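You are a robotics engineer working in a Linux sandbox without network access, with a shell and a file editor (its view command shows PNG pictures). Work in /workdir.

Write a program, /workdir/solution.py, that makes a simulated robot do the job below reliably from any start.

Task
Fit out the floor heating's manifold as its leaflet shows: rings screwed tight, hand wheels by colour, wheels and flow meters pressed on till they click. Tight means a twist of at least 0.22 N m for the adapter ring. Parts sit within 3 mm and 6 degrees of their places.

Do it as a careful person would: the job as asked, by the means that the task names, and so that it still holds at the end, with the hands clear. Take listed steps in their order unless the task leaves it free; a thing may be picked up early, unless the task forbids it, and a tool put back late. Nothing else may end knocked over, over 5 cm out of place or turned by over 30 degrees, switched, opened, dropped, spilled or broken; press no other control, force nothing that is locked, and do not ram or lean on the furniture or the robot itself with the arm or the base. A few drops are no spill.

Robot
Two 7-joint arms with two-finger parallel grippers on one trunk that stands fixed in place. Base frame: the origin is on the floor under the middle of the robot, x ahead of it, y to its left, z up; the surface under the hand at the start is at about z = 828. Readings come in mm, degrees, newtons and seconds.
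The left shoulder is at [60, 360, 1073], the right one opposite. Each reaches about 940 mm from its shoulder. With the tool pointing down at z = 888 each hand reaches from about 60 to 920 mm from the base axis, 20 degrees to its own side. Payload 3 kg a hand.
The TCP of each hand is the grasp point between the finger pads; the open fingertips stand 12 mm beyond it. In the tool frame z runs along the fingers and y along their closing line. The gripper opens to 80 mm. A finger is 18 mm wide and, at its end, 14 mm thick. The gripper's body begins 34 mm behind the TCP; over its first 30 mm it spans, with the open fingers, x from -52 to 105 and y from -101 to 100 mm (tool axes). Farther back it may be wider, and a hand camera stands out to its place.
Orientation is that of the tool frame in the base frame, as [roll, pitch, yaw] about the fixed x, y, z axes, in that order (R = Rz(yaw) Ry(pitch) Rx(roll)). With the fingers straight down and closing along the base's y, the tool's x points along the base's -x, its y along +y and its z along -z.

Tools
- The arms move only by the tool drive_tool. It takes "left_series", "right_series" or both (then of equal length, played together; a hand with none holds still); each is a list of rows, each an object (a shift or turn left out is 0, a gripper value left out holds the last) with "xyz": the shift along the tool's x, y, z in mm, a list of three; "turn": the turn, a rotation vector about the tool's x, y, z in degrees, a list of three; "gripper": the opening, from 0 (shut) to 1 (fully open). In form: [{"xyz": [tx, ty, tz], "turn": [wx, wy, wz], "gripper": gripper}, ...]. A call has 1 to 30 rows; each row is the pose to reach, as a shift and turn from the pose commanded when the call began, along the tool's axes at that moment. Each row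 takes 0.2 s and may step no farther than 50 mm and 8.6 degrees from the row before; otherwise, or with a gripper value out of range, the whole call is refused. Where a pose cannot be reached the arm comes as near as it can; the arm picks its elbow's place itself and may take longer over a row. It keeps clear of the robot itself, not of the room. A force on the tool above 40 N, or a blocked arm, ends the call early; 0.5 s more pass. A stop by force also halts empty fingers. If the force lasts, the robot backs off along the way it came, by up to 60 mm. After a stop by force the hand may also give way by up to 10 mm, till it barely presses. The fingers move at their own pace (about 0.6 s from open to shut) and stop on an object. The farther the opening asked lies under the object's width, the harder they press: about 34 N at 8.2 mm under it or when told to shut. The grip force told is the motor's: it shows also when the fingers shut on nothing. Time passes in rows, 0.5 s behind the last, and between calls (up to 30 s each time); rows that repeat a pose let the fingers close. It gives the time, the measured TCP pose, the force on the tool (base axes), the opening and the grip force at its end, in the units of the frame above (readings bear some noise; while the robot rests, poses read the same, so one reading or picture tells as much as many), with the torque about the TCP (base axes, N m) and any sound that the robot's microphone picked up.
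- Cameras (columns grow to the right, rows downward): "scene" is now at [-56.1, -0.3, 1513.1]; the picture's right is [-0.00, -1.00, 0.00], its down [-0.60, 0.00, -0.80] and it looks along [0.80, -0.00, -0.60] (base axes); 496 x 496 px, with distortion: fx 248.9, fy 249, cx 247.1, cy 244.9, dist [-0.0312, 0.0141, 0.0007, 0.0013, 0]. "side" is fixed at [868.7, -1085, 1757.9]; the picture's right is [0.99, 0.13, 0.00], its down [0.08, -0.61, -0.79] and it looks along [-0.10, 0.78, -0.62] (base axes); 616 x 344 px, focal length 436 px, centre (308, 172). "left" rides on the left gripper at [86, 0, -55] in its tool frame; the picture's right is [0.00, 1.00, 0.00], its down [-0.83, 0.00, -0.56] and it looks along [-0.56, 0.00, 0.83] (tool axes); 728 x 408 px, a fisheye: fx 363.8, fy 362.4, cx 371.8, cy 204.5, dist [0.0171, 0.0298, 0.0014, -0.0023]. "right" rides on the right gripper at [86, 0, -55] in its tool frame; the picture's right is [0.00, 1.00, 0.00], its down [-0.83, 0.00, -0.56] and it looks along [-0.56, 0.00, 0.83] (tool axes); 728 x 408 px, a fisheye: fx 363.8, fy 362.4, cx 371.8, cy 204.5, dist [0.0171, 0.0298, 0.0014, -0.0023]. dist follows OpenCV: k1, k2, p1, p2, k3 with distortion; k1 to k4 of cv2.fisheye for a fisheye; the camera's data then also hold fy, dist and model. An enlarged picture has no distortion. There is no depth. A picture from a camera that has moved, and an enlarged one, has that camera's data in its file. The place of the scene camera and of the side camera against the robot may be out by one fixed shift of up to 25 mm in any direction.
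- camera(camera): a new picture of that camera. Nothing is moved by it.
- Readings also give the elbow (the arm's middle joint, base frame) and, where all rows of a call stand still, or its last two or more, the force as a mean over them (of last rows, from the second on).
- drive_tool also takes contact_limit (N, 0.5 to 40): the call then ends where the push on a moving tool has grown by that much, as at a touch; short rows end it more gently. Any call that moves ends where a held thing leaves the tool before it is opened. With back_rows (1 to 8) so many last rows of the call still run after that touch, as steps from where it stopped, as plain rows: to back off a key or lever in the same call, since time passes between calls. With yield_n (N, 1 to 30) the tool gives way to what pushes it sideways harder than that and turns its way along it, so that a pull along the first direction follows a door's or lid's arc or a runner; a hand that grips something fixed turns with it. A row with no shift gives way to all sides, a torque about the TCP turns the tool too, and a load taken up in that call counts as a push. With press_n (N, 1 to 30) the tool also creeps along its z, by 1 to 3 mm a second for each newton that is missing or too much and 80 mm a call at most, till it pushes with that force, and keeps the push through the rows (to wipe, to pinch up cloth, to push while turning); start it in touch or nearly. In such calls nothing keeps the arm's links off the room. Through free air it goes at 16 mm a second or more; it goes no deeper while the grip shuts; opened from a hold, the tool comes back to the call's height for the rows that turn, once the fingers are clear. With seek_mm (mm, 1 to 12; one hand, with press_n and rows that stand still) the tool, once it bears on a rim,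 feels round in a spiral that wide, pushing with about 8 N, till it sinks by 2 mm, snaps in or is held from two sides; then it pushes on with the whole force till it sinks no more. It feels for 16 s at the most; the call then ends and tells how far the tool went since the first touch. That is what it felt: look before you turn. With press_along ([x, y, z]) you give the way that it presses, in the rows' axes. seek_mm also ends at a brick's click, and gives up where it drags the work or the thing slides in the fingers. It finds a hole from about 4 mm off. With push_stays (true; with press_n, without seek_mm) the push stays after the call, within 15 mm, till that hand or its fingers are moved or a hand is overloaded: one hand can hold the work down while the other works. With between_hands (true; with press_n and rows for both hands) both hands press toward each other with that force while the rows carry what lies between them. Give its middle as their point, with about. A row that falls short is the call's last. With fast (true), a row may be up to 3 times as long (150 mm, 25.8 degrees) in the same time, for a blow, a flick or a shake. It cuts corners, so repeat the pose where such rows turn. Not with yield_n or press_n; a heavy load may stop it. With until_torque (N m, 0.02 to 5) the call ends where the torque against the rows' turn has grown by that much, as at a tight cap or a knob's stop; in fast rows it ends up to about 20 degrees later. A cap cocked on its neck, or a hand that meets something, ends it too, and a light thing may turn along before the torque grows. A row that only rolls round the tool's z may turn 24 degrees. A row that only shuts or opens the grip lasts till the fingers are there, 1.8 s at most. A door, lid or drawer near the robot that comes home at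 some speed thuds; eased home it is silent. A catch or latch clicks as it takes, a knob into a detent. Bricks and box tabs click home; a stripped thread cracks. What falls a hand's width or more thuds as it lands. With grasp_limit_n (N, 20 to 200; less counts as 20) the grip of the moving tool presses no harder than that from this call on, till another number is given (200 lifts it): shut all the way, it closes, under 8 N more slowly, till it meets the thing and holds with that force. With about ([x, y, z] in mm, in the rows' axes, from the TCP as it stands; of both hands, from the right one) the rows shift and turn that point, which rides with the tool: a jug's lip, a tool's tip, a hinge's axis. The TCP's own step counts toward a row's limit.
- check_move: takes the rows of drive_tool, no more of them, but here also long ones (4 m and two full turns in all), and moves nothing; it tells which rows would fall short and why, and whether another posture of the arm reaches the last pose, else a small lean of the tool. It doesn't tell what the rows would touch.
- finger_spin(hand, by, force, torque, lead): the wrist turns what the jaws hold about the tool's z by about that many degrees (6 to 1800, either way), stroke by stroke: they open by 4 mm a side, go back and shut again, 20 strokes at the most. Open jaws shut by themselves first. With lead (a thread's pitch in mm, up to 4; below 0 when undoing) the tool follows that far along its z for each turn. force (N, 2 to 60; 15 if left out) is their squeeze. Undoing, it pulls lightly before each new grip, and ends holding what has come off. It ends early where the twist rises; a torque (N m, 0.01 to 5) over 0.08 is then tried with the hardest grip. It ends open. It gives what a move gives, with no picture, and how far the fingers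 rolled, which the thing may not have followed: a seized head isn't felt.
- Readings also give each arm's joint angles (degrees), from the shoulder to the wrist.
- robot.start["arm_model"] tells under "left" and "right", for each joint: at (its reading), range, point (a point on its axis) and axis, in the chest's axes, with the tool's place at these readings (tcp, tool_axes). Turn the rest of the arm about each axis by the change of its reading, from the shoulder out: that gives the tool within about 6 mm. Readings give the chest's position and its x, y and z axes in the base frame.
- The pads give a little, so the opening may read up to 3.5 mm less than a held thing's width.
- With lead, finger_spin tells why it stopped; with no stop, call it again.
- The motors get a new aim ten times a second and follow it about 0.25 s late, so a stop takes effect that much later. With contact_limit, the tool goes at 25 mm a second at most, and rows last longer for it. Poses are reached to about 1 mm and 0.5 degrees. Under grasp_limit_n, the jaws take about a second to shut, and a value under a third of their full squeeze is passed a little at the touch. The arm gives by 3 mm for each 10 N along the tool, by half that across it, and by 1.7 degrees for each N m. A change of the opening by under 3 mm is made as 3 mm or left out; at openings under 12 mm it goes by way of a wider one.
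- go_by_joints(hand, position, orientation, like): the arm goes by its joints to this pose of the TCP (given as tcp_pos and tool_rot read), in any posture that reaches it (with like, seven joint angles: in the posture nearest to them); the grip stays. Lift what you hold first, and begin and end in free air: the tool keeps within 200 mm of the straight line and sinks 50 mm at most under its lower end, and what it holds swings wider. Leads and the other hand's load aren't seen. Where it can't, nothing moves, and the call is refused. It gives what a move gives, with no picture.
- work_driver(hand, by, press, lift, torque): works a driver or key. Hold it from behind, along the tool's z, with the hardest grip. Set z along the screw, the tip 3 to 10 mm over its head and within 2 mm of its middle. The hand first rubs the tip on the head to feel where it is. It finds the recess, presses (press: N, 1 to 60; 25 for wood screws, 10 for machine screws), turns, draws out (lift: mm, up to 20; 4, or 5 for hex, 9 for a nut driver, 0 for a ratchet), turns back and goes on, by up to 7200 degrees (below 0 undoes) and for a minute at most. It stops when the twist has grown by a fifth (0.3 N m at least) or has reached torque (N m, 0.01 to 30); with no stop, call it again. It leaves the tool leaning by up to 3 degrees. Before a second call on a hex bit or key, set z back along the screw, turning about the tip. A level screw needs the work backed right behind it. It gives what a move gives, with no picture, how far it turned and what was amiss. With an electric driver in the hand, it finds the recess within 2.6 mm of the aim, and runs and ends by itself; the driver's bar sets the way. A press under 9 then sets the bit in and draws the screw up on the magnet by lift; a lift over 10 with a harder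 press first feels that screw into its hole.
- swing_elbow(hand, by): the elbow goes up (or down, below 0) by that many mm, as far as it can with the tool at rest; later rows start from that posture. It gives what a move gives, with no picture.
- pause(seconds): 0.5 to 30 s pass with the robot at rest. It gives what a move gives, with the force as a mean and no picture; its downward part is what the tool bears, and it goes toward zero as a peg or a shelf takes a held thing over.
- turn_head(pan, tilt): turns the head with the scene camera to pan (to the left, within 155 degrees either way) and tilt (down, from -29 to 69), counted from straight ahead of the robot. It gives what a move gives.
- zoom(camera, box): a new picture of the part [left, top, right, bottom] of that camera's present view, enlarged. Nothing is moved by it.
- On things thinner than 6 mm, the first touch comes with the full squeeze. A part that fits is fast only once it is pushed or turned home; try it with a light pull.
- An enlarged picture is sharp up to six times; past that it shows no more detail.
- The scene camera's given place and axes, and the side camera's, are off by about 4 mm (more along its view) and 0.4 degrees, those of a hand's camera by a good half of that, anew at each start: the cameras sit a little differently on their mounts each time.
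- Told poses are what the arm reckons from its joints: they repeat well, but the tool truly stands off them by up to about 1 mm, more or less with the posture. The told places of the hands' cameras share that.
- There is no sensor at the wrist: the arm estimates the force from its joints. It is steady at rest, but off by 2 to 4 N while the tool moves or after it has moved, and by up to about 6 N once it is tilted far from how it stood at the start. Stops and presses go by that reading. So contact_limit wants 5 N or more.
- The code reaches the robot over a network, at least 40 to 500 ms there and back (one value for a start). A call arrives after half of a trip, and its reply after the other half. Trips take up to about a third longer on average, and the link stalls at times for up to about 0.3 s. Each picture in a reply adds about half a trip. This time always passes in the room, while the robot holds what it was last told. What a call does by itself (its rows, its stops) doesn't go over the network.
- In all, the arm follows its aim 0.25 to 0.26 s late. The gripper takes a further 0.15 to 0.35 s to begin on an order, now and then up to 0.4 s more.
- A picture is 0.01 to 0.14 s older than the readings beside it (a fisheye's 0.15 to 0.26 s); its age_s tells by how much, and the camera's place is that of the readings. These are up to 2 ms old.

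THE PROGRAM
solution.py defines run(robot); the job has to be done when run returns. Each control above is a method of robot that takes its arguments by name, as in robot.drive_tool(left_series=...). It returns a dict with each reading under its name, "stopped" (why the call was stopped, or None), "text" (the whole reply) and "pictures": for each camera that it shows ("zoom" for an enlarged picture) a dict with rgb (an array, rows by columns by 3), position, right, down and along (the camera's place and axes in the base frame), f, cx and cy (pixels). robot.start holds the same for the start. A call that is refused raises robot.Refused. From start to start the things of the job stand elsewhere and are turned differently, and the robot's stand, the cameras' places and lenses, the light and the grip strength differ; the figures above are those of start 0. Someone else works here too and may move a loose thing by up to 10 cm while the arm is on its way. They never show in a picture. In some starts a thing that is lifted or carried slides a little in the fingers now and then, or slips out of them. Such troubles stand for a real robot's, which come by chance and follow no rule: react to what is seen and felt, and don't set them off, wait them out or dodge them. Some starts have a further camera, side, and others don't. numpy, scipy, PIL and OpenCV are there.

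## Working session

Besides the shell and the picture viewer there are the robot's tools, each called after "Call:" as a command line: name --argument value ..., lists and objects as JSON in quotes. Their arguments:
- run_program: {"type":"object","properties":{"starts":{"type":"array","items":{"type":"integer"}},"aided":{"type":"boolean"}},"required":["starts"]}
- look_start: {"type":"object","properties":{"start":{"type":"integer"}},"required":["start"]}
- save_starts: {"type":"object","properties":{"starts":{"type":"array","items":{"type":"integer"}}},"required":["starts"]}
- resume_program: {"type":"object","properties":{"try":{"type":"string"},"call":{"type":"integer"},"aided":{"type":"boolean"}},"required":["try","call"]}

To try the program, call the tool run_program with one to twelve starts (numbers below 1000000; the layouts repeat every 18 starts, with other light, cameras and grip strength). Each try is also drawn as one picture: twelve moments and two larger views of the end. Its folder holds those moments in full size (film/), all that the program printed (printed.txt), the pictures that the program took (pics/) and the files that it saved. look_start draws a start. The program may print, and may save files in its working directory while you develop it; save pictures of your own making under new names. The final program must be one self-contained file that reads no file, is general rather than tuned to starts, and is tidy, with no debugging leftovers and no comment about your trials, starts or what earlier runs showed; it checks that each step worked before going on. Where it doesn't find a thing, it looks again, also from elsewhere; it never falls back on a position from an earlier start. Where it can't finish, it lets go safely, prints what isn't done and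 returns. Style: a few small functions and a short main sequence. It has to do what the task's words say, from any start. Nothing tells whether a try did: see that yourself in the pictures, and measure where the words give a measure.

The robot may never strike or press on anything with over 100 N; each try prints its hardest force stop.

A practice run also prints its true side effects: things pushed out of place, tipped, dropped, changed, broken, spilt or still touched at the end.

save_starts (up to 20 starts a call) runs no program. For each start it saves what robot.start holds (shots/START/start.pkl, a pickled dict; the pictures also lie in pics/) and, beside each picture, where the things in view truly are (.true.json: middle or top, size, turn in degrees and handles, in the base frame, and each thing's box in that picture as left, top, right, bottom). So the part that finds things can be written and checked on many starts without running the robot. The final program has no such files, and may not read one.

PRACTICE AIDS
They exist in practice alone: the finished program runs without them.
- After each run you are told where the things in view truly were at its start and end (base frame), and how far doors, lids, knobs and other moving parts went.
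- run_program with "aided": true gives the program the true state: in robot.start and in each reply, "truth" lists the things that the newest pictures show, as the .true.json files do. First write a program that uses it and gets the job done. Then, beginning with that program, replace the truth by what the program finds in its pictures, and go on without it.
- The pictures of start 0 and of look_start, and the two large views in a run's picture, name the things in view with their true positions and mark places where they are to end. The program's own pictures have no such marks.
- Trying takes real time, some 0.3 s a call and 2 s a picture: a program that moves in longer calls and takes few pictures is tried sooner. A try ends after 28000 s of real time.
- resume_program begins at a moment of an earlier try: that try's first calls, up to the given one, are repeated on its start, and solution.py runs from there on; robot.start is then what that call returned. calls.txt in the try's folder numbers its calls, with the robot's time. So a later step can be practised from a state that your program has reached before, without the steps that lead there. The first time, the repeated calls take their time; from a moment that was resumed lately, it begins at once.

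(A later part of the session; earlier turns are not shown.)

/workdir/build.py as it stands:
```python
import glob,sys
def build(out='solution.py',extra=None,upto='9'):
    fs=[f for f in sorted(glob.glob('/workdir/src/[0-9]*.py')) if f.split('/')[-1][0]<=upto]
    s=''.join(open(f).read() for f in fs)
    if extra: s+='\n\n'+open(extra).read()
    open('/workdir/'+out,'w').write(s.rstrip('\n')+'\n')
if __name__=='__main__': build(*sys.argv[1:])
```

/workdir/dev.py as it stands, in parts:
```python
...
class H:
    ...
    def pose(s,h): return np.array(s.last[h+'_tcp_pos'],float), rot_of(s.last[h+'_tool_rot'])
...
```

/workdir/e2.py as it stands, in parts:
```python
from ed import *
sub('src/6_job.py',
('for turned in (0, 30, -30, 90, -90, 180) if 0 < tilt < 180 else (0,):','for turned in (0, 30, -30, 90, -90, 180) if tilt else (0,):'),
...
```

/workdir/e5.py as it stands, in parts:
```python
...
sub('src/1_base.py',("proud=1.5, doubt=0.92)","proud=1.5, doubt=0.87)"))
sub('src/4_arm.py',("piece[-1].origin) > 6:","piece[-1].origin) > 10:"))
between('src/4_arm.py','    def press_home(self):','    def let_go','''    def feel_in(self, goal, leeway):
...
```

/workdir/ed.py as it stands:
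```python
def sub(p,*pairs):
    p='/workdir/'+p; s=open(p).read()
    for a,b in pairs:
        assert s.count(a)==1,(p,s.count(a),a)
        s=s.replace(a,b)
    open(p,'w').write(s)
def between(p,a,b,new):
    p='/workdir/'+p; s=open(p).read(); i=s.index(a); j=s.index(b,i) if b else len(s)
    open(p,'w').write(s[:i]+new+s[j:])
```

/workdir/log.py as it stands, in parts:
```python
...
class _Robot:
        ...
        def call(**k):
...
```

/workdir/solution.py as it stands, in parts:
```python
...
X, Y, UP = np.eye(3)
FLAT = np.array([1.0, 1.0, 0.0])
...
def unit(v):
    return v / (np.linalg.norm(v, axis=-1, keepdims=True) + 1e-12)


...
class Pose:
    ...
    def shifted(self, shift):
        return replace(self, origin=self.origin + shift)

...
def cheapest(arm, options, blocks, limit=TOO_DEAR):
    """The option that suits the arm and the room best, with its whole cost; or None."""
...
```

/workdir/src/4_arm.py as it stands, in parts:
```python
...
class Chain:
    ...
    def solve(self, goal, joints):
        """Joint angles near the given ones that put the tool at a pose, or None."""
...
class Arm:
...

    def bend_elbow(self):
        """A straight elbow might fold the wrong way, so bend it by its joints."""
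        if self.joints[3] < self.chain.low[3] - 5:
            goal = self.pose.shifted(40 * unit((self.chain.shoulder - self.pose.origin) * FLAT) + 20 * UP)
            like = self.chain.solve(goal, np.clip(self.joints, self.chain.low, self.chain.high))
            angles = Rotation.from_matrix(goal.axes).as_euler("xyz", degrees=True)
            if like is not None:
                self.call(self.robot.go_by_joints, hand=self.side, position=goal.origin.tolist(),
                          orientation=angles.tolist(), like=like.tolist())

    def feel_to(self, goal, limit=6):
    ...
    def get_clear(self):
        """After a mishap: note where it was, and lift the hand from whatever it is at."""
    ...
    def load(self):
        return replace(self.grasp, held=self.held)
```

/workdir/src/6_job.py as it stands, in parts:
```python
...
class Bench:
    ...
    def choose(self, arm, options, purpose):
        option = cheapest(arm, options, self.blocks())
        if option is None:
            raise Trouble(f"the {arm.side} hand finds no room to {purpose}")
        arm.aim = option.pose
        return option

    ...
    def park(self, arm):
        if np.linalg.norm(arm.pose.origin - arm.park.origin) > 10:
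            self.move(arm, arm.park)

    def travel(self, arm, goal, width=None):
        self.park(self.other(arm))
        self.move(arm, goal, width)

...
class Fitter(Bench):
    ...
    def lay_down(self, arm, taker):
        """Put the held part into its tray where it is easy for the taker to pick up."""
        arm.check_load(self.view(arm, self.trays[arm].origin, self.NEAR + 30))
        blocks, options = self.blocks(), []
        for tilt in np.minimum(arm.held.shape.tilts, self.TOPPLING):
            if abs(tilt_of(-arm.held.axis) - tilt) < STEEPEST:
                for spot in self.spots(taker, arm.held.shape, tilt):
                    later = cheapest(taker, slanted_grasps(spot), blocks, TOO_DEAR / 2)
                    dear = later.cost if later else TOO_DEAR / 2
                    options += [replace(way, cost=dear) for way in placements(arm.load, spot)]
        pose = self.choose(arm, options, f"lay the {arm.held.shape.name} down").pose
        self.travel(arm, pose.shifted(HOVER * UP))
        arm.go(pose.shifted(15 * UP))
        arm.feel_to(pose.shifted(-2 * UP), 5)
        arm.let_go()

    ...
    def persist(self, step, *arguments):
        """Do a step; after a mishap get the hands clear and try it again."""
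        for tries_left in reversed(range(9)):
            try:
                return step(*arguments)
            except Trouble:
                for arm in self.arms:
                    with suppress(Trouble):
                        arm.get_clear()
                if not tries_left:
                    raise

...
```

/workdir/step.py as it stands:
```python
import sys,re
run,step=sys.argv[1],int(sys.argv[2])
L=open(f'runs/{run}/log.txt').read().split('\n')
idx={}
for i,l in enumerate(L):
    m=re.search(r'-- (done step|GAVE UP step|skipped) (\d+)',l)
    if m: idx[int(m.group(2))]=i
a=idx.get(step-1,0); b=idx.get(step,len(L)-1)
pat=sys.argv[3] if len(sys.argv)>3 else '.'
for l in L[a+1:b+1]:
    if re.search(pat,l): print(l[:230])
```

```bash
cd /workdir && python3 step.py 042_start115 6 'get there' | cut -c1-900; grep -n "get there" runs/042_start115/log.txt | cut -c1-1200; echo; python3 step.py 042_start112 18 'TROUBLE|pick|survey|choose|INJECT|TRUTH' | head -40
```

```text
[ 340  559]     TROUBLE the left hand did not get there: None clock: 558.7 | left_tcp_pos: [372.7, -134.9, 1104.3] | left_tool_rot: [-179.3, 0.1, -179.7] | left_force: [1.4, -1.4, -0.3] | left_moment: [0.25, 0.22, -0.02] | left_wi
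[ 340  559] -- GAVE UP step 6 the left hand did not get there: None
208:[ 340  559]     TROUBLE the left hand did not get there: None clock: 558.7 | left_tcp_pos: [372.7, -134.9, 1104.3] | left_tool_rot: [-179.3, 0.1, -179.7] | left_force: [1.4, -1.4, -0.3] | left_moment: [0.25, 0.22, -0.02] | left_width: 79.7 | left_grip_force: 0.1 | left_joint angles: [163.3, -31.1, -92.5, 106.0, -32.3, 74.3, 79.9] | left_elbow: [243.1, 329.1, 1341.9] | left hand out of reach, approached as far as the arm can: row 2 (row 2: joint 1 at its end (1 is at the shoulder); short by 35.0 mm and 0.0 degrees) | right_tcp_pos: [430.4, -419.6, 1130.3] | right_tool_rot: [-180.0, -0.1, -180.0] | right_force: [1.5, 0.7, 1.3] | right_moment: [0.01, -0.18, -0.16] | right_width: 80.0 | right_grip_force: 0.1 | right_joint angles: [-4.6, -33.0, -3.9, 141.7, -2.2, 71.3, -7.1] | right_elbow: [-43.0, -357.2, 1383.0] | left joints allow a turn about the tool's z of: [290.0, -40.0] | chest position: [0.0, 0.1, 1073.0] | chest axes: [[1.0, 0.0, 0.0], [0.0, 1.0, 0.0], [0.0, 0.0, 1.0]] | head pan, tilt: [-2.7, 45.3]
209:[ 340  559] -- GAVE UP step 6 the left hand did not get there: None

[ 882 1682]   survey red[ 615. -146.]t0:1.88 blu[ 720. -147.]t0:1.83 flo[ 686. -355.]t97:1.11 flo[ 752. -273.]t97:1.08 flo[ 671. -333.]t97:0.96 flo[ 571. -304.]t97:0.86
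[ 882 1682]   pick right <opt 0.0 at [ 720.  -147.5  861. ] h12 lean0 span42+16>
[ 884 1688]     see/pick d[-0.4  0.7  0. ] turn 0.0 s1.83
[ 893 1703]     choose fit the blue hand wheel <opt 0.0 at [739.5 -15.2 937.2] h40 lean0 span42+10>
[ 893 1703]     INJECT drop [ 719.4 -146.6  926.2] -> [ 710.9 -116.3  947.6] 1 7
[ 894 1707]     TROUBLE the blue hand wheel has slipped out of the fingers 
[ 896 1711]   TRUTH [(703, -78, 855, 71)]
[ 898 1716]   survey red[ 615. -146.]t0:1.91 flo[ 686. -355.]t97:1.14 flo[ 752. -273.]t97:1.11 flo[ 671. -333.]t97:0.96 flo[ 571. -304.]t97:0.90 blu[712. -68.]t62:1.45
[ 898 1716]   pick right <opt 3.9 at [695.5 -84.  869.3] h-10 lean28 span56+14>
[ 900 1723]     see/pick d[ 0.4 -2.   0. ] turn 14.3 s1.03
[ 900 1723]     TROUBLE the blue hand wheel is no longer where it was 
[ 905 1733]   survey red[ 615. -145.]t0:1.89 flo[ 752. -272.]t97:1.13 flo[ 686. -355.]t97:1.09 flo[ 670. -333.]t97:0.94 flo[ 570. -304.]t97:0.88 blu[712. -68.]t62:1.48
[ 905 1733]   pick right <opt 4.7 at [697.2 -84.2 869.2] h-4 lean14 span56+14>
[ 907 1740]     see/pick d[-1.3  0.3  0. ] turn 2.1 s1.35
[ 918 1757]     TROUBLE the right hand finds no room to lay the blue hand wheel down 
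[ 918 1757]     choose fit the blue hand wheel <opt 3.1 at [729.5 -14.4 938. ] h79 lean50 span56+10>
[ 920 1766]     choose fit the blue hand wheel <opt 3.2 at [730.6 -12.  937.9] h81 lean51 span56+10>
[ 923 1775]     TROUBLE something is in the way of the right fingers 
[ 924 1776]     choose fit the blue hand wheel <opt 3.4 at [730.5 -15.8 937.9] h101 lean51 span56+10>
[ 926 1780]     choose fit the blue hand wheel <opt 3.3 at [732.2 -18.2 946.8] h109 lean50 span56+10>
[ 931 1793]     TROUBLE something is in the way of the right fingers 
[ 935 1801]     TROUBLE the right hand finds no room to lay the blue hand wheel down 
[ 938 1810]     TROUBLE the right hand finds no room to lay the blue hand wheel down 
[ 940 1818]     TROUBLE the right hand finds no room to lay the blue hand wheel down 
[ 942 1825]     TROUBLE the right hand finds no room to lay the blue hand wheel down 
```

```bash
cd /workdir && python3 step.py 042_start108 15 'TROUBLE|pick |survey|INJECT|\* ' | cut -c1-200 | head -50; echo ; python3 step.py 042_start120 15 'TROUBLE|pick |survey|INJECT' | cut -c1-200| head -20; echo; python3 step.py 042_start115 7 'TROUBLE|pick |survey|INJECT' | cut -c1-200| head -30
```

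```text
[ 756 1212]   survey gre[ 604. -333.]t0:2.04 red[ 627. -243.]t0:1.93 blu[ 731. -268.]t0:1.87 yel[ 720. -341.]t0:1.86 flo[ 706. -404.]t0:1.48 flo[ 671. -419.]t97:1.23 flo[ 567. -430.]t97:1.21 flo[ 738.
[ 756 1212]   pick right <opt 0.6 at [ 626.5 -242.5  862.6] h12 lean12 span42+16>
[ 758 1217]     see/pick d[0.7 0.  0. ] turn 0.0 s1.84
[ 765 1227]     INJECT drop [ 626.8 -242.8  927.1] -> [ 626.8 -242.8  927.1] 0 10
[ 766 1232]     TROUBLE the red hand wheel has slipped out of the fingers 
[ 768 1235]   survey gre[ 604. -334.]t0:2.02 red[ 626. -244.]t0:1.95 blu[ 731. -269.]t0:1.87 yel[ 721. -341.]t0:1.84 flo[ 706. -404.]t0:1.45 flo[ 576. -432.]t97:1.29 flo[ 669. -420.]t97:1.28 flo[ 736.
[ 768 1235]   pick right <opt 0.6 at [ 625.8 -243.6  862.6] h12 lean12 span42+16>
[ 770 1240]     see/pick d[0.  0.3 0. ] turn 0.0 s1.86
[ 792 1269]     * drive_tool [755.7, 77.5, 944.0] [180.0, 13.2, -149.9] F [-1.0, 2.0, 9.1] M [-0.32, 0.18, 0.14] w 42.0 g 25.9 q4 59.0  []
[ 793 1286]     * drive_tool [755.5, 76.2, 943.0] [-179.9, 13.5, -150.2] F [1.6, 5.1, 6.4] M [-0.09, 0.08, -0.1] w 42.0 g 25.4 q4 60.1  ['the right tool went since the first touch: [-0.3, -1.3, -0.7]'
[ 793 1286]     TROUBLE the red hand wheel does not find its seat 
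[ 805 1300]     * drive_tool [756.3, 78.0, 946.1] [179.7, 12.9, -130.3] F [-2.7, 0.1, 9.9] M [-0.23, 0.03, 0.02] w 41.8 g 25.8 q4 56.2  []
[ 806 1317]     * drive_tool [756.4, 78.2, 945.7] [179.8, 12.9, -130.2] F [0.1, 2.8, 9.3] M [-0.02, -0.34, 0.05] w 41.6 g 24.9 q4 56.3  ['the right tool went since the first touch: [0.1, 0.2, -0.5]']
[ 806 1317]     TROUBLE the red hand wheel does not find its seat 
[ 817 1334]   survey gre[ 603. -333.]t0:2.01 red[ 664. -295.]t0:1.96 blu[ 729. -268.]t0:1.92 yel[ 719. -341.]t0:1.92 flo[ 705. -404.]t0:1.57 flo[ 575. -432.]t97:1.30 flo[ 667. -420.]t97:1.19 flo[ 733.
[ 817 1334]   pick right <opt 1.0 at [ 663.8 -294.6  862.6] h-0 lean12 span42+16>
[ 819 1339]     see/pick d[1.2 0.  0. ] turn 0.0 s1.90
[ 839 1365]     * drive_tool [756.3, 75.9, 951.5] [180.0, 13.0, -170.0] F [0.3, -1.2, 9.6] M [-0.47, -0.08, 0.06] w 41.4 g 26.1 q4 56.4  []
[ 840 1377]     * drive_tool [751.7, 63.2, 941.6] [178.3, 13.3, -171.1] F [-0.8, 1.6, 1.4] M [-0.31, -0.1, 0.07] w 41.4 g 25.6 q4 64.4 stopped in row 5 (right hand): it sank and bears again, or is hel
[ 841 1378]   * drive_tool [751.7, 63.2, 941.6] [178.2, 13.4, -171.1] F [-1.7, 1.1, 4.6] M [-0.33, -0.08, 0.08] w 41.4 g 25.4 q4 64.5  []
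[ 842 1379]   * drive_tool [751.8, 63.2, 941.5] [178.2, 13.5, -171.1] F [-2.3, 0.7, 6.8] M [-0.33, -0.07, 0.08] w 41.4 g 25.0 q4 64.6  []
[ 843 1380]   * drive_tool [751.9, 63.3, 941.5] [178.2, 13.6, -171.1] F [-3.2, 0.1, 9.6] M [-0.34, -0.06, 0.07] w 41.4 g 25.0 q4 64.7  []
[ 844 1380]   * drive_tool [752.2, 63.5, 941.5] [178.1, 13.7, -171.1] F [-4.2, -0.8, 13.5] M [-0.35, -0.04, 0.07] w 41.4 g 25.2 q4 64.6  []
[ 845 1381]   * drive_tool [752.3, 63.7, 941.4] [178.1, 13.8, -171.1] F [-5.0, -1.4, 16.2] M [-0.35, -0.04, 0.07] w 41.4 g 24.8 q4 64.6  []
[ 846 1382]   * drive_tool [752.4, 63.6, 941.2] [177.9, 14.1, -171.1] F [-3.4, -0.4, 19.9] M [-0.29, -0.1, 0.09] w 41.4 g 25.1 q4 65.1  []
[ 847 1383]   * drive_tool [752.6, 63.6, 941.1] [177.9, 14.2, -171.2] F [-4.2, -0.8, 22.6] M [-0.26, -0.14, 0.08] w 41.4 g 25.4 q4 65.3  []
[ 848 1384]   * drive_tool [753.3, 62.4, 939.6] [178.0, 14.2, -171.1] F [-3.6, -2.9, 22.4] M [-0.32, -0.07, 0.09] w 41.4 g 25.1 q4 65.3  []
[ 849 1384]   * drive_tool [753.6, 62.3, 938.8] [178.0, 14.2, -171.2] F [-4.2, -4.3, 26.1] M [-0.39, -0.09, 0.1] w 41.2 g 24.8 q4 65.1  []
[ 850 1385]   * drive_tool [753.7, 62.5, 937.0] [177.8, 14.4, -171.2] F [-4.2, -2.6, 26.9] M [-0.29, -0.15, 0.08] w 41.4 g 26.7 q4 65.4  []
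[ 851 1386]   * drive_tool [753.9, 62.5, 937.0] [177.8, 14.4, -171.2] F [-6.3, -3.8, 30.7] M [-0.29, -0.11, 0.09] w 41.4 g 25.6 q4 65.3  []
[ 852 1387]   * drive_tool [753.9, 62.4, 936.9] [177.8, 14.6, -171.2] F [-4.5, -3.9, 33.3] M [-0.3, -0.15, 0.1] w 41.4 g 25.1 q4 65.6  []
[ 853 1388]   * drive_tool [754.1, 62.3, 936.8] [177.7, 14.8, -171.2] F [-5.2, -4.6, 35.8] M [-0.28, -0.16, 0.1] w 41.6 g 25.7 q4 65.8  []
[ 854 1388]   * drive_tool [755.1, 61.8, 936.4] [177.7, 14.7, -171.2] F [-2.7, 0.2, 1.9] M [-0.31, -0.07, 0.05] w 41.6 g 26.6 q4 65.9  the force on the tool passed its limit at 40 N (the readings are 
[ 855 1389]   * drive_tool [755.0, 61.8, 936.4] [177.7, 14.7, -171.2] F [-2.3, -0.2, 2.1] M [-0.31, -0.11, 0.05] w 41.6 g 26.1 q4 66.0  []
[ 855 1389]   TROUBLE the red hand wheel does not click 
[ 869 1406]   * drive_tool [755.7, 77.8, 940.5] [-179.8, 13.3, -110.0] F [0.4, 3.6, 2.7] M [-0.42, 0.1, 0.15] w 41.6 g 25.9 q4 53.3  []
[ 870 1407]   * drive_tool [755.7, 77.9, 940.4] [-179.8, 13.3, -110.0] F [-0.1, 3.3, 6.8] M [-0.5, 0.16, 0.14] w 41.6 g 25.9 q4 53.2  []
[ 871 1408]   * drive_tool [755.7, 78.0, 940.4] [-179.8, 13.3, -110.0] F [-0.5, 3.2, 9.4] M [-0.55, 0.22, 0.14] w 41.6 g 25.8 q4 53.1  []
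[ 872 1408]   * drive_tool [755.9, 78.1, 939.7] [-179.7, 13.3, -110.0] F [-0.5, 3.6, 12.6] M [-0.6, 0.27, 0.13] w 41.6 g 25.6 q4 53.0  []
[ 873 1409]   * drive_tool [755.9, 78.2, 939.2] [-179.7, 13.3, -110.0] F [0.0, 4.9, 13.9] M [-0.61, 0.28, 0.11] w 41.6 g 25.6 q4 53.1  []
[ 874 1410]   * drive_tool [756.1, 78.9, 938.3] [-179.7, 13.3, -110.0] F [0.0, 5.3, 16.9] M [-0.63, 0.32, 0.12] w 41.6 g 25.8 q4 52.9  []
[ 875 1411]   * drive_tool [756.5, 79.3, 938.2] [-179.6, 13.5, -110.0] F [-1.1, 4.5, 20.0] M [-0.58, 0.31, 0.13] w 41.6 g 25.8 q4 52.9  []
[ 876 1411]   * drive_tool [756.6, 79.3, 938.2] [-179.6, 13.6, -110.0] F [-1.7, 5.5, 22.7] M [-0.56, 0.34, 0.13] w 41.6 g 26.2 q4 53.0  []
[ 877 1412]   * drive_tool [756.4, 79.5, 937.9] [-179.4, 13.8, -110.0] F [-0.9, 5.4, 26.7] M [-0.57, 0.32, 0.12] w 41.6 g 25.9 q4 53.5  []
[ 878 1413]   * drive_tool [756.4, 79.6, 937.9] [-179.4, 13.9, -110.0] F [-1.6, 5.0, 29.1] M [-0.56, 0.34, 0.13] w 41.6 g 25.7 q4 53.6  []
[ 879 1414]   * drive_tool [756.6, 79.8, 937.9] [-179.4, 14.0, -109.9] F [-2.8, 4.5, 33.0] M [-0.55, 0.36, 0.13] w 41.6 g 26.1 q4 53.6  []
[ 880 1414]   * drive_tool [756.7, 79.9, 937.8] [-179.4, 14.2, -109.9] F [-2.8, 5.9, 35.4] M [-0.53, 0.39, 0.12] w 41.6 g 26.2 q4 53.8  []
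[ 881 1416]   * drive_tool [758.1, 79.7, 938.2] [-179.3, 14.2, -109.9] F [0.5, 3.8, 1.8] M [-0.4, 0.01, 0.13] w 41.6 g 26.1 q4 53.7  the force on the tool passed its limit at 41 N (the readings are fr
[ 882 1416]   * drive_tool [758.0, 79.7, 938.2] [-179.3, 14.2, -109.9] F [0.0, 3.3, 2.2] M [-0.42, 0.02, 0.12] w 41.6 g 26.2 q4 53.7  []
[ 882 1416]   TROUBLE the red hand wheel does not click 

[ 962 1784]   survey gre[ 707. -326.]t0:1.99 red[ 729. -259.]t0:1.92 blu[ 808. -250.]t0:1.91 flo[ 739. -390.]t0:1.57 flo[ 706. -444.]t0:1.56 yel[ 811. -323.]t0:1.79 flo[ 762. -450.]t0:1.32 flo[ 845. -
[ 962 1784]   pick right <opt 1.4 at [ 728.6 -259.3  863.6] h24 lean24 span42+16>
[ 964 1789]     see/pick d[ 0.  -0.3  0. ] turn 0.0 s1.84
[ 969 1797]     INJECT drop [ 728.2 -260.4  928.5] -> [ 728.2 -260.4  928.5] 0 10
[ 970 1802]     TROUBLE the red hand wheel has slipped out of the fingers 
[ 972 1805]   survey gre[ 707. -326.]t0:2.01 blu[ 808. -250.]t0:1.95 red[ 729. -261.]t0:1.94 flo[ 707. -444.]t0:1.55 flo[ 739. -390.]t0:1.54 yel[ 811. -323.]t0:1.81 flo[ 762. -450.]t0:1.34 flo[ 847. -
[ 972 1805]   pick right <opt 1.4 at [ 728.5 -260.5  863.6] h24 lean24 span42+16>
[ 974 1810]     see/pick d[0.2 0.1 0. ] turn 0.0 s1.86
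[ 997 1844]     TROUBLE the red hand wheel does not find its seat 
[1012 1870]     TROUBLE the red hand wheel does not find its seat 
[1023 1888]   survey gre[ 707. -327.]t0:2.04 red[ 743. -255.]t0:1.94 blu[ 807. -250.]t0:1.92 flo[ 706. -444.]t0:1.55 yel[ 810. -323.]t0:1.82 flo[ 738. -390.]t0:1.53 flo[ 762. -450.]t0:1.32 flo[ 846. -
[1023 1888]   pick right <opt 2.1 at [ 743.3 -254.8  863.6] h-0 lean24 span42+16>
[1025 1893]     see/pick d[0.3 0.3 0. ] turn 0.0 s1.85

[ 342  563]   survey ada[572. 332.]t0:2.10 ada[566. 396.]t0:2.03 ada[576. 278.]t0:2.02 ada[578. 198.]t0:1.95
[ 342  563]   pick left <opt 0.1 at [575.5 277.7 847. ] h-36 lean0 span35+16>
[ 344  566]     see/pick d[-0.2 -0.3  0. ] turn 0.0 s1.89
[ 352  578]     TROUBLE there is no free way for the left hand 
[ 352  578] INJECT drop [574.9 277.1 912.1] -> [574.9 277.1 944.6] 0 3
[ 353  582] TROUBLE the adapter ring has slipped out of the fingers 
[ 355  585]   survey ada[575. 278.]t0:2.10 ada[572. 332.]t0:2.10 ada[566. 396.]t0:2.07 ada[577. 198.]t0:2.02
[ 355  585]   pick left <opt 0.1 at [575.2 277.6 847. ] h-36 lean0 span35+16>
[ 357  588]     see/pick d[ 0.1 -0.4  0. ] turn 0.0 s1.84
[ 366  604]     TROUBLE there is no free way for the left hand 
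[ 366  604]     TROUBLE there is no free way for the left hand 
[ 376  623]   survey ada[613. 364.]t0:2.09 ada[567. 396.]t0:2.09 ada[573. 331.]t0:2.08 ada[578. 197.]t0:1.89
[ 376  623]   pick left <opt 0.0 at [612.7 363.6 847. ] h-0 lean0 span35+16>
[ 378  626]     see/pick d[-0.1 -0.2  0. ] turn 0.0 s1.83
[ 389  643]     TROUBLE there is no free way for the left hand 
[ 389  643]     TROUBLE there is no free way for the left hand 
[ 399  662]   survey ada[612. 364.]t0:2.14 ada[572. 332.]t0:2.11 ada[566. 396.]t0:2.07 ada[578. 198.]t0:1.95
[ 399  662]   pick left <opt 0.0 at [612.3 363.8 847. ] h-0 lean0 span35+16>
[ 401  665]     see/pick d[ 0.6 -0.3  0. ] turn 0.0 s1.89
```

```bash
cd /workdir && grep -n "GAVE\|skipped" runs/042_start108/log.txt | cut -c1-200; python3 step.py 042_start108 6 'TROUBLE|pick |survey|INJECT|see/confirm|TRUTH' | cut -c1-200 | head -20; python3 step.py 042_start108 11 | cut -c1-220 | head -30; python3 step.py 042_start108 15 | cut -c1-200 | sed -n 12,45p
```

```text
221:[ 378  531] -- GAVE UP step 6 no valve insert is to be found
[ 153  218]   survey ada[606. 396.]t0:2.00 ada[610. 332.]t0:1.96 ada[613. 268.]t0:1.77 ada[642. 210.]t0:1.74 val[ 584. -222.]t0:0.98
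[ 153  218]   pick left <opt 0.2 at [ 583.9 -222.1  870. ] h-36 lean0 span15+16>
[ 155  220]     see/pick d[1.3 5.5 0. ] turn 0.0 s0.93
[ 155  220]     TROUBLE the valve insert is no longer where it was 
[ 182  254]   survey ada[606. 397.]t0:2.00 ada[610. 333.]t0:1.97 ada[642. 211.]t0:1.81 ada[614. 268.]t0:1.80
[ 182  254]   TROUBLE no valve insert is to be found 
[ 209  291]   survey ada[606. 396.]t0:2.02 ada[610. 332.]t0:1.93 ada[642. 210.]t0:1.80 ada[614. 267.]t0:1.78
[ 209  291]   TROUBLE no valve insert is to be found 
[ 234  325]   survey ada[606. 396.]t0:1.98 ada[610. 332.]t0:1.97 ada[613. 268.]t0:1.84 ada[641. 210.]t0:1.81
[ 234  325]   TROUBLE no valve insert is to be found 
[ 261  362]   survey ada[606. 396.]t0:2.02 ada[610. 332.]t0:1.96 ada[614. 268.]t0:1.78 ada[641. 211.]t0:1.68
[ 261  362]   TROUBLE no valve insert is to be found 
[ 289  405]   survey ada[606. 397.]t0:1.97 ada[610. 333.]t0:1.95 ada[642. 211.]t0:1.81 ada[614. 268.]t0:1.77 val[ 583. -222.]t0:0.96
[ 289  405]   pick left <opt 0.2 at [ 583.3 -221.7  870. ] h-12 lean0 span15+16>
[ 291  409]     see/pick d[1.2 1.9 0. ] turn 0.0 s0.88
[ 300  421]     TROUBLE the fingers have not got the valve insert 
[ 329  462]   survey ada[610. 333.]t0:1.99 ada[606. 397.]t0:1.97 ada[642. 211.]t0:1.85 ada[614. 268.]t0:1.83
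[ 329  462]   TROUBLE no valve insert is to be found 
[ 356  499]   survey ada[606. 396.]t0:1.97 ada[610. 331.]t0:1.96 ada[642. 210.]t0:1.82 ada[614. 267.]t0:1.79 val[ 584. -223.]t0:0.90
[ 356  499]   pick left <opt 0.3 at [ 583.9 -222.8  870. ] h-60 lean0 span15+16>
[ 579  851] screw_tight 0
[ 579  851]   choose screw the ring <opt 3.4 at [755.   78.3 918.5] h20 lean15 span35+11>
[ 581  853]   view_manifold <[710.7 -13.5 828. ] y-1.3 s1.54>
[ 581  853]   choose screw the ring <opt 3.3 at [754.9  78.5 918.5] h20 lean15 span35+11>
[ 586  860]   feel_to False miss [ 0.  -0.5  0.5] F[-1.7 -0.6  2.3]
[ 617  930]   * drive_tool [755.4, 78.5, 915.7] [-179.5, 16.3, -118.1] F [-1.2, 0.1, 2.2] M [0.03, -0.06, 0.24] w 35.9 g 25.8 q4 74.4 stopped in row 2 (left hand): the torque grew by the amount asked; the commanded pose 
[ 621  936]   set_jaws 46 w46.0 F[-0.7 -0.1  1. ]
[ 622  937] -- done step 11
[ 768 1235]   TRUTH [(625, -243, 852, 0)]
[ 768 1235]   survey gre[ 604. -334.]t0:2.02 red[ 626. -244.]t0:1.95 blu[ 731. -269.]t0:1.87 yel[ 721. -341.]t0:1.84 flo[ 706. -404.]t0:1.45 flo[ 576. -432.]t97:1.29 flo[ 669. -420.]t97:1.28 flo[ 736.
[ 768 1235]   pick right <opt 0.6 at [ 625.8 -243.6  862.6] h12 lean12 span42+16>
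[ 770 1240]     see/pick d[0.  0.3 0. ] turn 0.0 s1.86
[ 774 1246]     feel_to False miss [-0.3  0.5  0.1] F[-1.6  1.2  0.4]
[ 778 1251]     set_jaws 0 w42.0 F[-2.5  1.7 -0.9]
[ 779 1252]   put_in right 0
[ 779 1252]     choose fit the red hand wheel <opt 0.4 at [757.   78.  938.8] h30 lean12 span42+10>
[ 781 1255]     view_manifold <[710.5 -13.6 828. ] y-2.3 s1.46>
[ 781 1255]     see/held d[0.4 0.2 0.6] foot[0.1 0.  0.6] turn 1.0 s0.42
[ 781 1255]     choose fit the red hand wheel <opt 0.2 at [755.7  77.4 938.3] h30 lean13 span42+10>
[ 786 1263]     feel_to False miss [ 0.  -0.2 -0.5] F[1.1 1.  0.9]
[ 790 1266]     see/held d[0.4 0.2 0.3] foot[0.1 0.  0.3] turn 1.0 s0.48
[ 791 1267]     feel_to True miss [ 0.2  0.4 12.5] F[1.  3.  2.3]
[ 792 1269]     * drive_tool [755.7, 77.5, 944.0] [180.0, 13.2, -149.9] F [-1.0, 2.0, 9.1] M [-0.32, 0.18, 0.14] w 42.0 g 25.9 q4 59.0  []
[ 793 1286]     * drive_tool [755.5, 76.2, 943.0] [-179.9, 13.5, -150.2] F [1.6, 5.1, 6.4] M [-0.09, 0.08, -0.1] w 42.0 g 25.4 q4 60.1  ['the right tool went since the first touch: [-0.3, -1.3, -0.7]'
[ 793 1286]     TROUBLE the red hand wheel does not find its seat 
[ 794 1287] fit red hand wheel 0
[ 794 1287]   put_in right 0
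[ 794 1287]     choose fit the red hand wheel <opt 0.3 at [755.8  77.2 938.5] h50 lean13 span42+10>
[ 796 1289]     view_manifold <[710.7 -13.4 828. ] y-2.4 s1.41>
[ 796 1289]     see/held d[-0.1 -0.1  2.7] foot[-0.3 -0.3  2.7] turn 0.8 s0.39
[ 796 1289]     choose fit the red hand wheel <opt 0.4 at [756.6  77.8 936.1] h50 lean13 span42+10>
[ 799 1294]     feel_to False miss [0.5 0.2 1.8] F[-1.   2.   1.9]
[ 803 1298]     see/held d[-0.1 -0.2  2.2] foot[-1.6 -1.9  2.3] turn 6.4 s0.42
[ 804 1299]     feel_to True miss [-0.4 -0.  16.7] F[0.1 2.1 0.2]
[ 805 1300]     * drive_tool [756.3, 78.0, 946.1] [179.7, 12.9, -130.3] F [-2.7, 0.1, 9.9] M [-0.23, 0.03, 0.02] w 41.8 g 25.8 q4 56.2  []
[ 806 1317]     * drive_tool [756.4, 78.2, 945.7] [179.8, 12.9, -130.2] F [0.1, 2.8, 9.3] M [-0.02, -0.34, 0.05] w 41.6 g 24.9 q4 56.3  ['the right tool went since the first touch: [0.1, 0.2, -0.5]']
[ 806 1317]     TROUBLE the red hand wheel does not find its seat 
[ 807 1318] fit red hand wheel 0
[ 807 1318]   lay_down right right
[ 809 1322]     see/held d[-0.3  0.  -0.9] foot[-0.2  0.  -1. ] turn -0.5 s0.01
[ 809 1322]     choose lay the red hand wheel down <opt 0.2 at [ 674.5 -293.7  863.6] h-0 lean11 span42+10>
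[ 812 1329]     feel_to True miss [0.1 0.6 3.8] F[-1.6  2.1  0.6]
```

```bash
cd /workdir && cp -r src src_bak_042 && python3 - <<'E'
from ed import *
sub('src/4_arm.py',
('''    def bend_elbow(self):
        """A straight elbow might fold the wrong way, so bend it by its joints."""
        if self.joints[3] < self.chain.low[3] - 5:
            goal = self.pose.shifted(40 * unit((self.chain.shoulder - self.pose.origin) * FLAT) + 20 * UP)
            like = self.chain.solve(goal, np.clip(self.joints, self.chain.low, self.chain.high))
            angles = Rotation.from_matrix(goal.axes).as_euler("xyz", degrees=True)
            if like is not None:
                self.call(self.robot.go_by_joints, hand=self.side, position=goal.origin.tolist(),
                          orientation=angles.tolist(), like=like.tolist())
''','''    def go_by_joints(self, goal, like):
        angles = Rotation.from_matrix(goal.axes).as_euler("xyz", degrees=True)
        self.call(self.robot.go_by_joints, hand=self.side, position=goal.origin.tolist(),
                  orientation=angles.tolist(), like=like.tolist())

    def bend_elbow(self):
        """A straight elbow might fold the wrong way, so bend it by its joints."""
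        if self.joints[3] < self.chain.low[3] - 5:
            inward = unit((self.chain.shoulder - self.pose.origin) * FLAT)
            goal = self.pose.shifted(40 * inward + 20 * UP)
            like = self.chain.solve(goal, np.clip(self.joints, self.chain.low, self.chain.high))
            if like is not None:
                self.go_by_joints(goal, like)
'''))
sub('src/6_job.py',
('''    def travel(self, arm, goal, width=None):
''','''    def unwind(self, arm):
        """An upper arm that has wound itself far round leaves few ways open, so turn it back."""
        if abs(arm.joints[2] - arm.park_joints[2]) > 70:
            self.park(arm)
            arm.go_by_joints(arm.park, arm.park_joints)

    def travel(self, arm, goal, width=None):
'''),
('''                        arm.get_clear()
''','''                        arm.get_clear()
                        self.unwind(arm)
'''),
('''        """Put the held part into its tray where it is easy for the taker to pick up."""''',
 '''        """Put the held part where it is easy for the taker to pick up, or else where it was."""'''),
('''        pose = self.choose(arm, options, f"lay the {arm.held.shape.name} down").pose
''','''        pose = arm.aim = (cheapest(arm, options, blocks) or arm.grasp).pose
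'''))
E
python3 build.py solution.py log.py; ls runs/042_start115 | head -30; python3 - <<'E'
import pickle,glob
c=pickle.load(open('/workdir/runs/042_start115/ck_123.pkl','rb')); print(c['step'],c['n'])
c['step']=6;c['n']=340; pickle.dump(c,open('/workdir/runs/042_start115/ck_340.pkl','wb'))
E
echo '{"ck":"042_start115/ck_340.pkl","until":7}' > opt.json; ls runs/042_start112 | grep ck_
```

```text
calls.txt
ck_1062.pkl
ck_123.pkl
ck_28.pkl
ck_428.pkl
ck_54.pkl
ck_541.pkl
ck_574.pkl
ck_757.pkl
ck_801.pkl
ck_844.pkl
ck_94.pkl
ck_995.pkl
film
film.png
log.txt
pics
printed.txt
solution.py
way_352.pkl
way_366.pkl
way_389.pkl
way_451.pkl
way_453.pkl
way_476.pkl
way_478.pkl
way_501.pkl
way_503.pkl
way_703.pkl
5 123
ck_120.pkl
ck_28.pkl
ck_385.pkl
ck_426.pkl
ck_470.pkl
ck_54.pkl
ck_631.pkl
ck_674.pkl
ck_718.pkl
ck_880.pkl
ck_92.pkl
```

Call:
resume_program --try "042_start115" --call 340

```text
start 115: the program ran to its end; ended at 649 s after 56 calls; force stops 0; side effects: none; picture: runs/043_start115/film.png
truly, at the start (base frame, mm): heating manifold middle [616.0, -21.0, 868.0], turned -80.0 degrees; valve insert middle [688.0, 262.0, 852.0], turned -35.0 degrees; valve insert middle [646.0, 331.0, 852.0], turned -156.0 degrees; valve insert middle [615.0, 385.0, 852.0], turned -105.0 degrees; valve insert middle [629.0, 269.0, 852.0], turned -134.0 degrees; adapter ring middle [567.0, 395.0, 840.0], turned -85.0 degrees; red hand wheel middle [547.0, -247.0, 852.0], turned -89.0 degrees; flow meter middle [650.0, -382.0, 863.0], turned -89.0 degrees; adapter ring middle [573.0, 332.0, 840.0], turned -85.0 degrees; yellow hand wheel middle [653.0, -317.0, 852.0], turned -89.0 degrees; flow meter middle [597.0, -455.0, 863.0], turned -95.0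 degrees; adapter ring middle [576.0, 278.0, 840.0], turned 102.0 degrees; green hand wheel middle [549.0, -320.0, 852.0], turned -89.0 degrees; flow meter middle [581.0, -384.0, 863.0], turned -89.0 degrees; adapter ring middle [578.0, 198.0, 840.0], turned -75.0 degrees; blue hand wheel middle [616.0, -235.0, 852.0], turned -90.0 degrees
truly, at the end (base frame, mm): heating manifold middle [616.0, -21.0, 868.0], turned -80.0 degrees; valve insert middle [663.0, -44.0, 908.0], turned -61.0 degrees; valve insert middle [652.0, 16.0, 908.0], turned -132.0 degrees; valve insert middle [674.0, -105.0, 908.0], turned -126.0 degrees; valve insert middle [623.0, 49.0, 840.0], turned -66.0 degrees; adapter ring middle [567.0, 395.0, 840.0], turned -85.0 degrees; red hand wheel middle [547.0, -247.0, 852.0], turned -89.0 degrees; flow meter middle [650.0, -382.0, 863.0], turned -89.0 degrees; adapter ring middle [573.0, 332.0, 840.0], turned -85.0 degrees; yellow hand wheel middle [653.0, -317.0, 852.0], turned -89.0 degrees; flow meter middle [597.0, -455.0, 863.0], turned -95.0 degrees; adapter ring middle [674.0, -105.0, 912.0], turned 106.0 degrees; green hand wheel middle [549.0, -320.0, 852.0], turned -89.0 degrees; flow meter middle [581.0, -384.0, 863.0], turned -89.0 degrees; adapter ring middle [578.0, 198.0, 840.0], turned -75.0 degrees; blue hand wheel middle [616.0, -235.0, 852.0], turned -90.0 degrees
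TROUBLE 353 view_manifold there is no free way for the left hand
TROUBLE 356 put_in there is no free way for the left hand
real 99 cpu 7 sim 648.7
```

```bash
cd /workdir && cut -c1-220 runs/043_start115/log.txt | head -50; grep -n "go_by" runs/043_start115/calls.txt | cut -c1-250
```

```text
[ 340    0] fit adapter ring 3
[ 342  563]   survey ada[572. 332.]t0:2.09 ada[576. 277.]t0:2.05 ada[566. 395.]t0:2.02 ada[578. 197.]t0:1.98
[ 342  563]   pick left <opt 0.1 at [575.6 277.4 847. ] h-36 lean0 span35+16>
[ 344  566]     see/pick d[-0.7 -0.3  0. ] turn 0.0 s1.89
[ 348  572]     feel_to False miss [ 0.1 -0.7  0. ] F[ 1.8 -1.   1.9]
[ 352  578]     set_jaws 0 w35.3 F[ 2.  -1.4 -0.1]
[ 353  579]   put_in left 3
[ 353  579]     choose fit the adapter ring <opt 0.0 at [ 673.  -105.5  919. ] h-20 lean0 span35+10>
[ 353  579]     TROUBLE there is no free way for the left hand 
[ 354  581] fit adapter ring 3
[ 354  581]   put_in left 3
[ 354  581]     choose fit the adapter ring <opt 0.0 at [ 673.  -105.5  919. ] h-20 lean0 span35+10>
[ 356  584]     view_manifold <[615.1 -21.4 828. ] y10.3 s1.68>
[ 356  584]     see/held d[ 0.5 -0.2 -0.3] foot[ 0.4 -0.1 -0.3] turn 0.7 s0.73
[ 356  584]     choose fit the adapter ring <opt 0.0 at [ 672.6 -105.1  919.4] h-20 lean1 span35+10>
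[ 356  584]     TROUBLE there is no free way for the left hand 
[ 358  592] * go_by_joints [430.1, 419.8, 1129.8] [-179.8, -0.1, 179.9] F [1.0, -2.5, 0.9] M [0.24, 0.19, 0.22] w 35.3 g 36.9 q4 141.6  []
[ 358  592] fit adapter ring 3
[ 358  592]   lay_down left left
[ 360  595]     see/held d[ 0.  0. -0.] foot[-0.3  0.  -0. ] turn 2.1 s0.57
[ 363  602]     feel_to True miss [0.1 0.2 1.9] F[ 1.2 -2.4  0.8]
[ 365  604]     set_jaws 51 w51.1 F[ 1.2 -1.9  0.3]
[ 368  608]   survey ada[613. 362.]t0:2.08 ada[572. 332.]t0:2.03 ada[566. 395.]t0:2.03 ada[578. 198.]t0:2.02
[ 368  608]   pick left <opt 0.0 at [612.6 362.3 847. ] h-0 lean0 span35+16>
[ 370  611]     see/pick d[ 0.2 -0.5  0. ] turn 0.0 s1.87
[ 374  618]     feel_to False miss [ 0.6 -0.  -0.3] F[ 2.1 -2.8  1.9]
[ 378  623]     set_jaws 0 w35.3 F[ 3.4 -1.9 -0.5]
[ 379  624]   put_in left 3
[ 379  624]     choose fit the adapter ring <opt 0.0 at [ 673.1 -105.3  919. ] h-40 lean0 span35+10>
[ 381  628]     view_manifold <[615.  -21.1 828. ] y10.4 s1.54>
[ 381  628]     see/held d[ 0.1 -0.1 -0.4] foot[-0.1  0.1 -0.4] turn 2.0 s0.82
[ 381  628]     choose fit the adapter ring <opt 0.0 at [ 672.7 -104.8  919.4] h-40 lean2 span35+10>
[ 386  636]     feel_to False miss [ 0.3 -0.2  0.4] F[ 1.2 -2.   2.6]
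[ 390  640]     see/held d[ 0.2 -0.2 -0. ] foot[-0.  0. -0.] turn 2.3 s0.78
[ 391  642]     feel_to True miss [-0.2  0.5  7.4] F[ 1.4 -1.6  1.1]
[ 393  644]   set_jaws 51 w51.8 F[ 1.4 -1.4  1. ]
[ 396  649]   view_manifold <[614.9 -21.6 828. ] y10.3 s1.82>
[ 396  649]   see/confirm d[1.4 0.2 0. ] turn 0.0 s1.53
[ 396  649] -- done step 7
358:358 592.2 s go_by_joints
```

```bash
cd /workdir && python3 - <<'E'
from ed import *
sub('src/6_job.py',('arm.park_joints[2]) > 70','arm.park_joints[2]) > 50'))
E
echo '{}' > opt.json; python3 build.py solution.py log.py; python3 -c "
for n in (200,201,202,203,204,205,206,207,208,209,210,211): print(n, n%18, end=' | ')"
```

```text
200 2 | 201 3 | 202 4 | 203 5 | 204 6 | 205 7 | 206 8 | 207 9 | 208 10 | 209 11 | 210 12 | 211 13 | 
```

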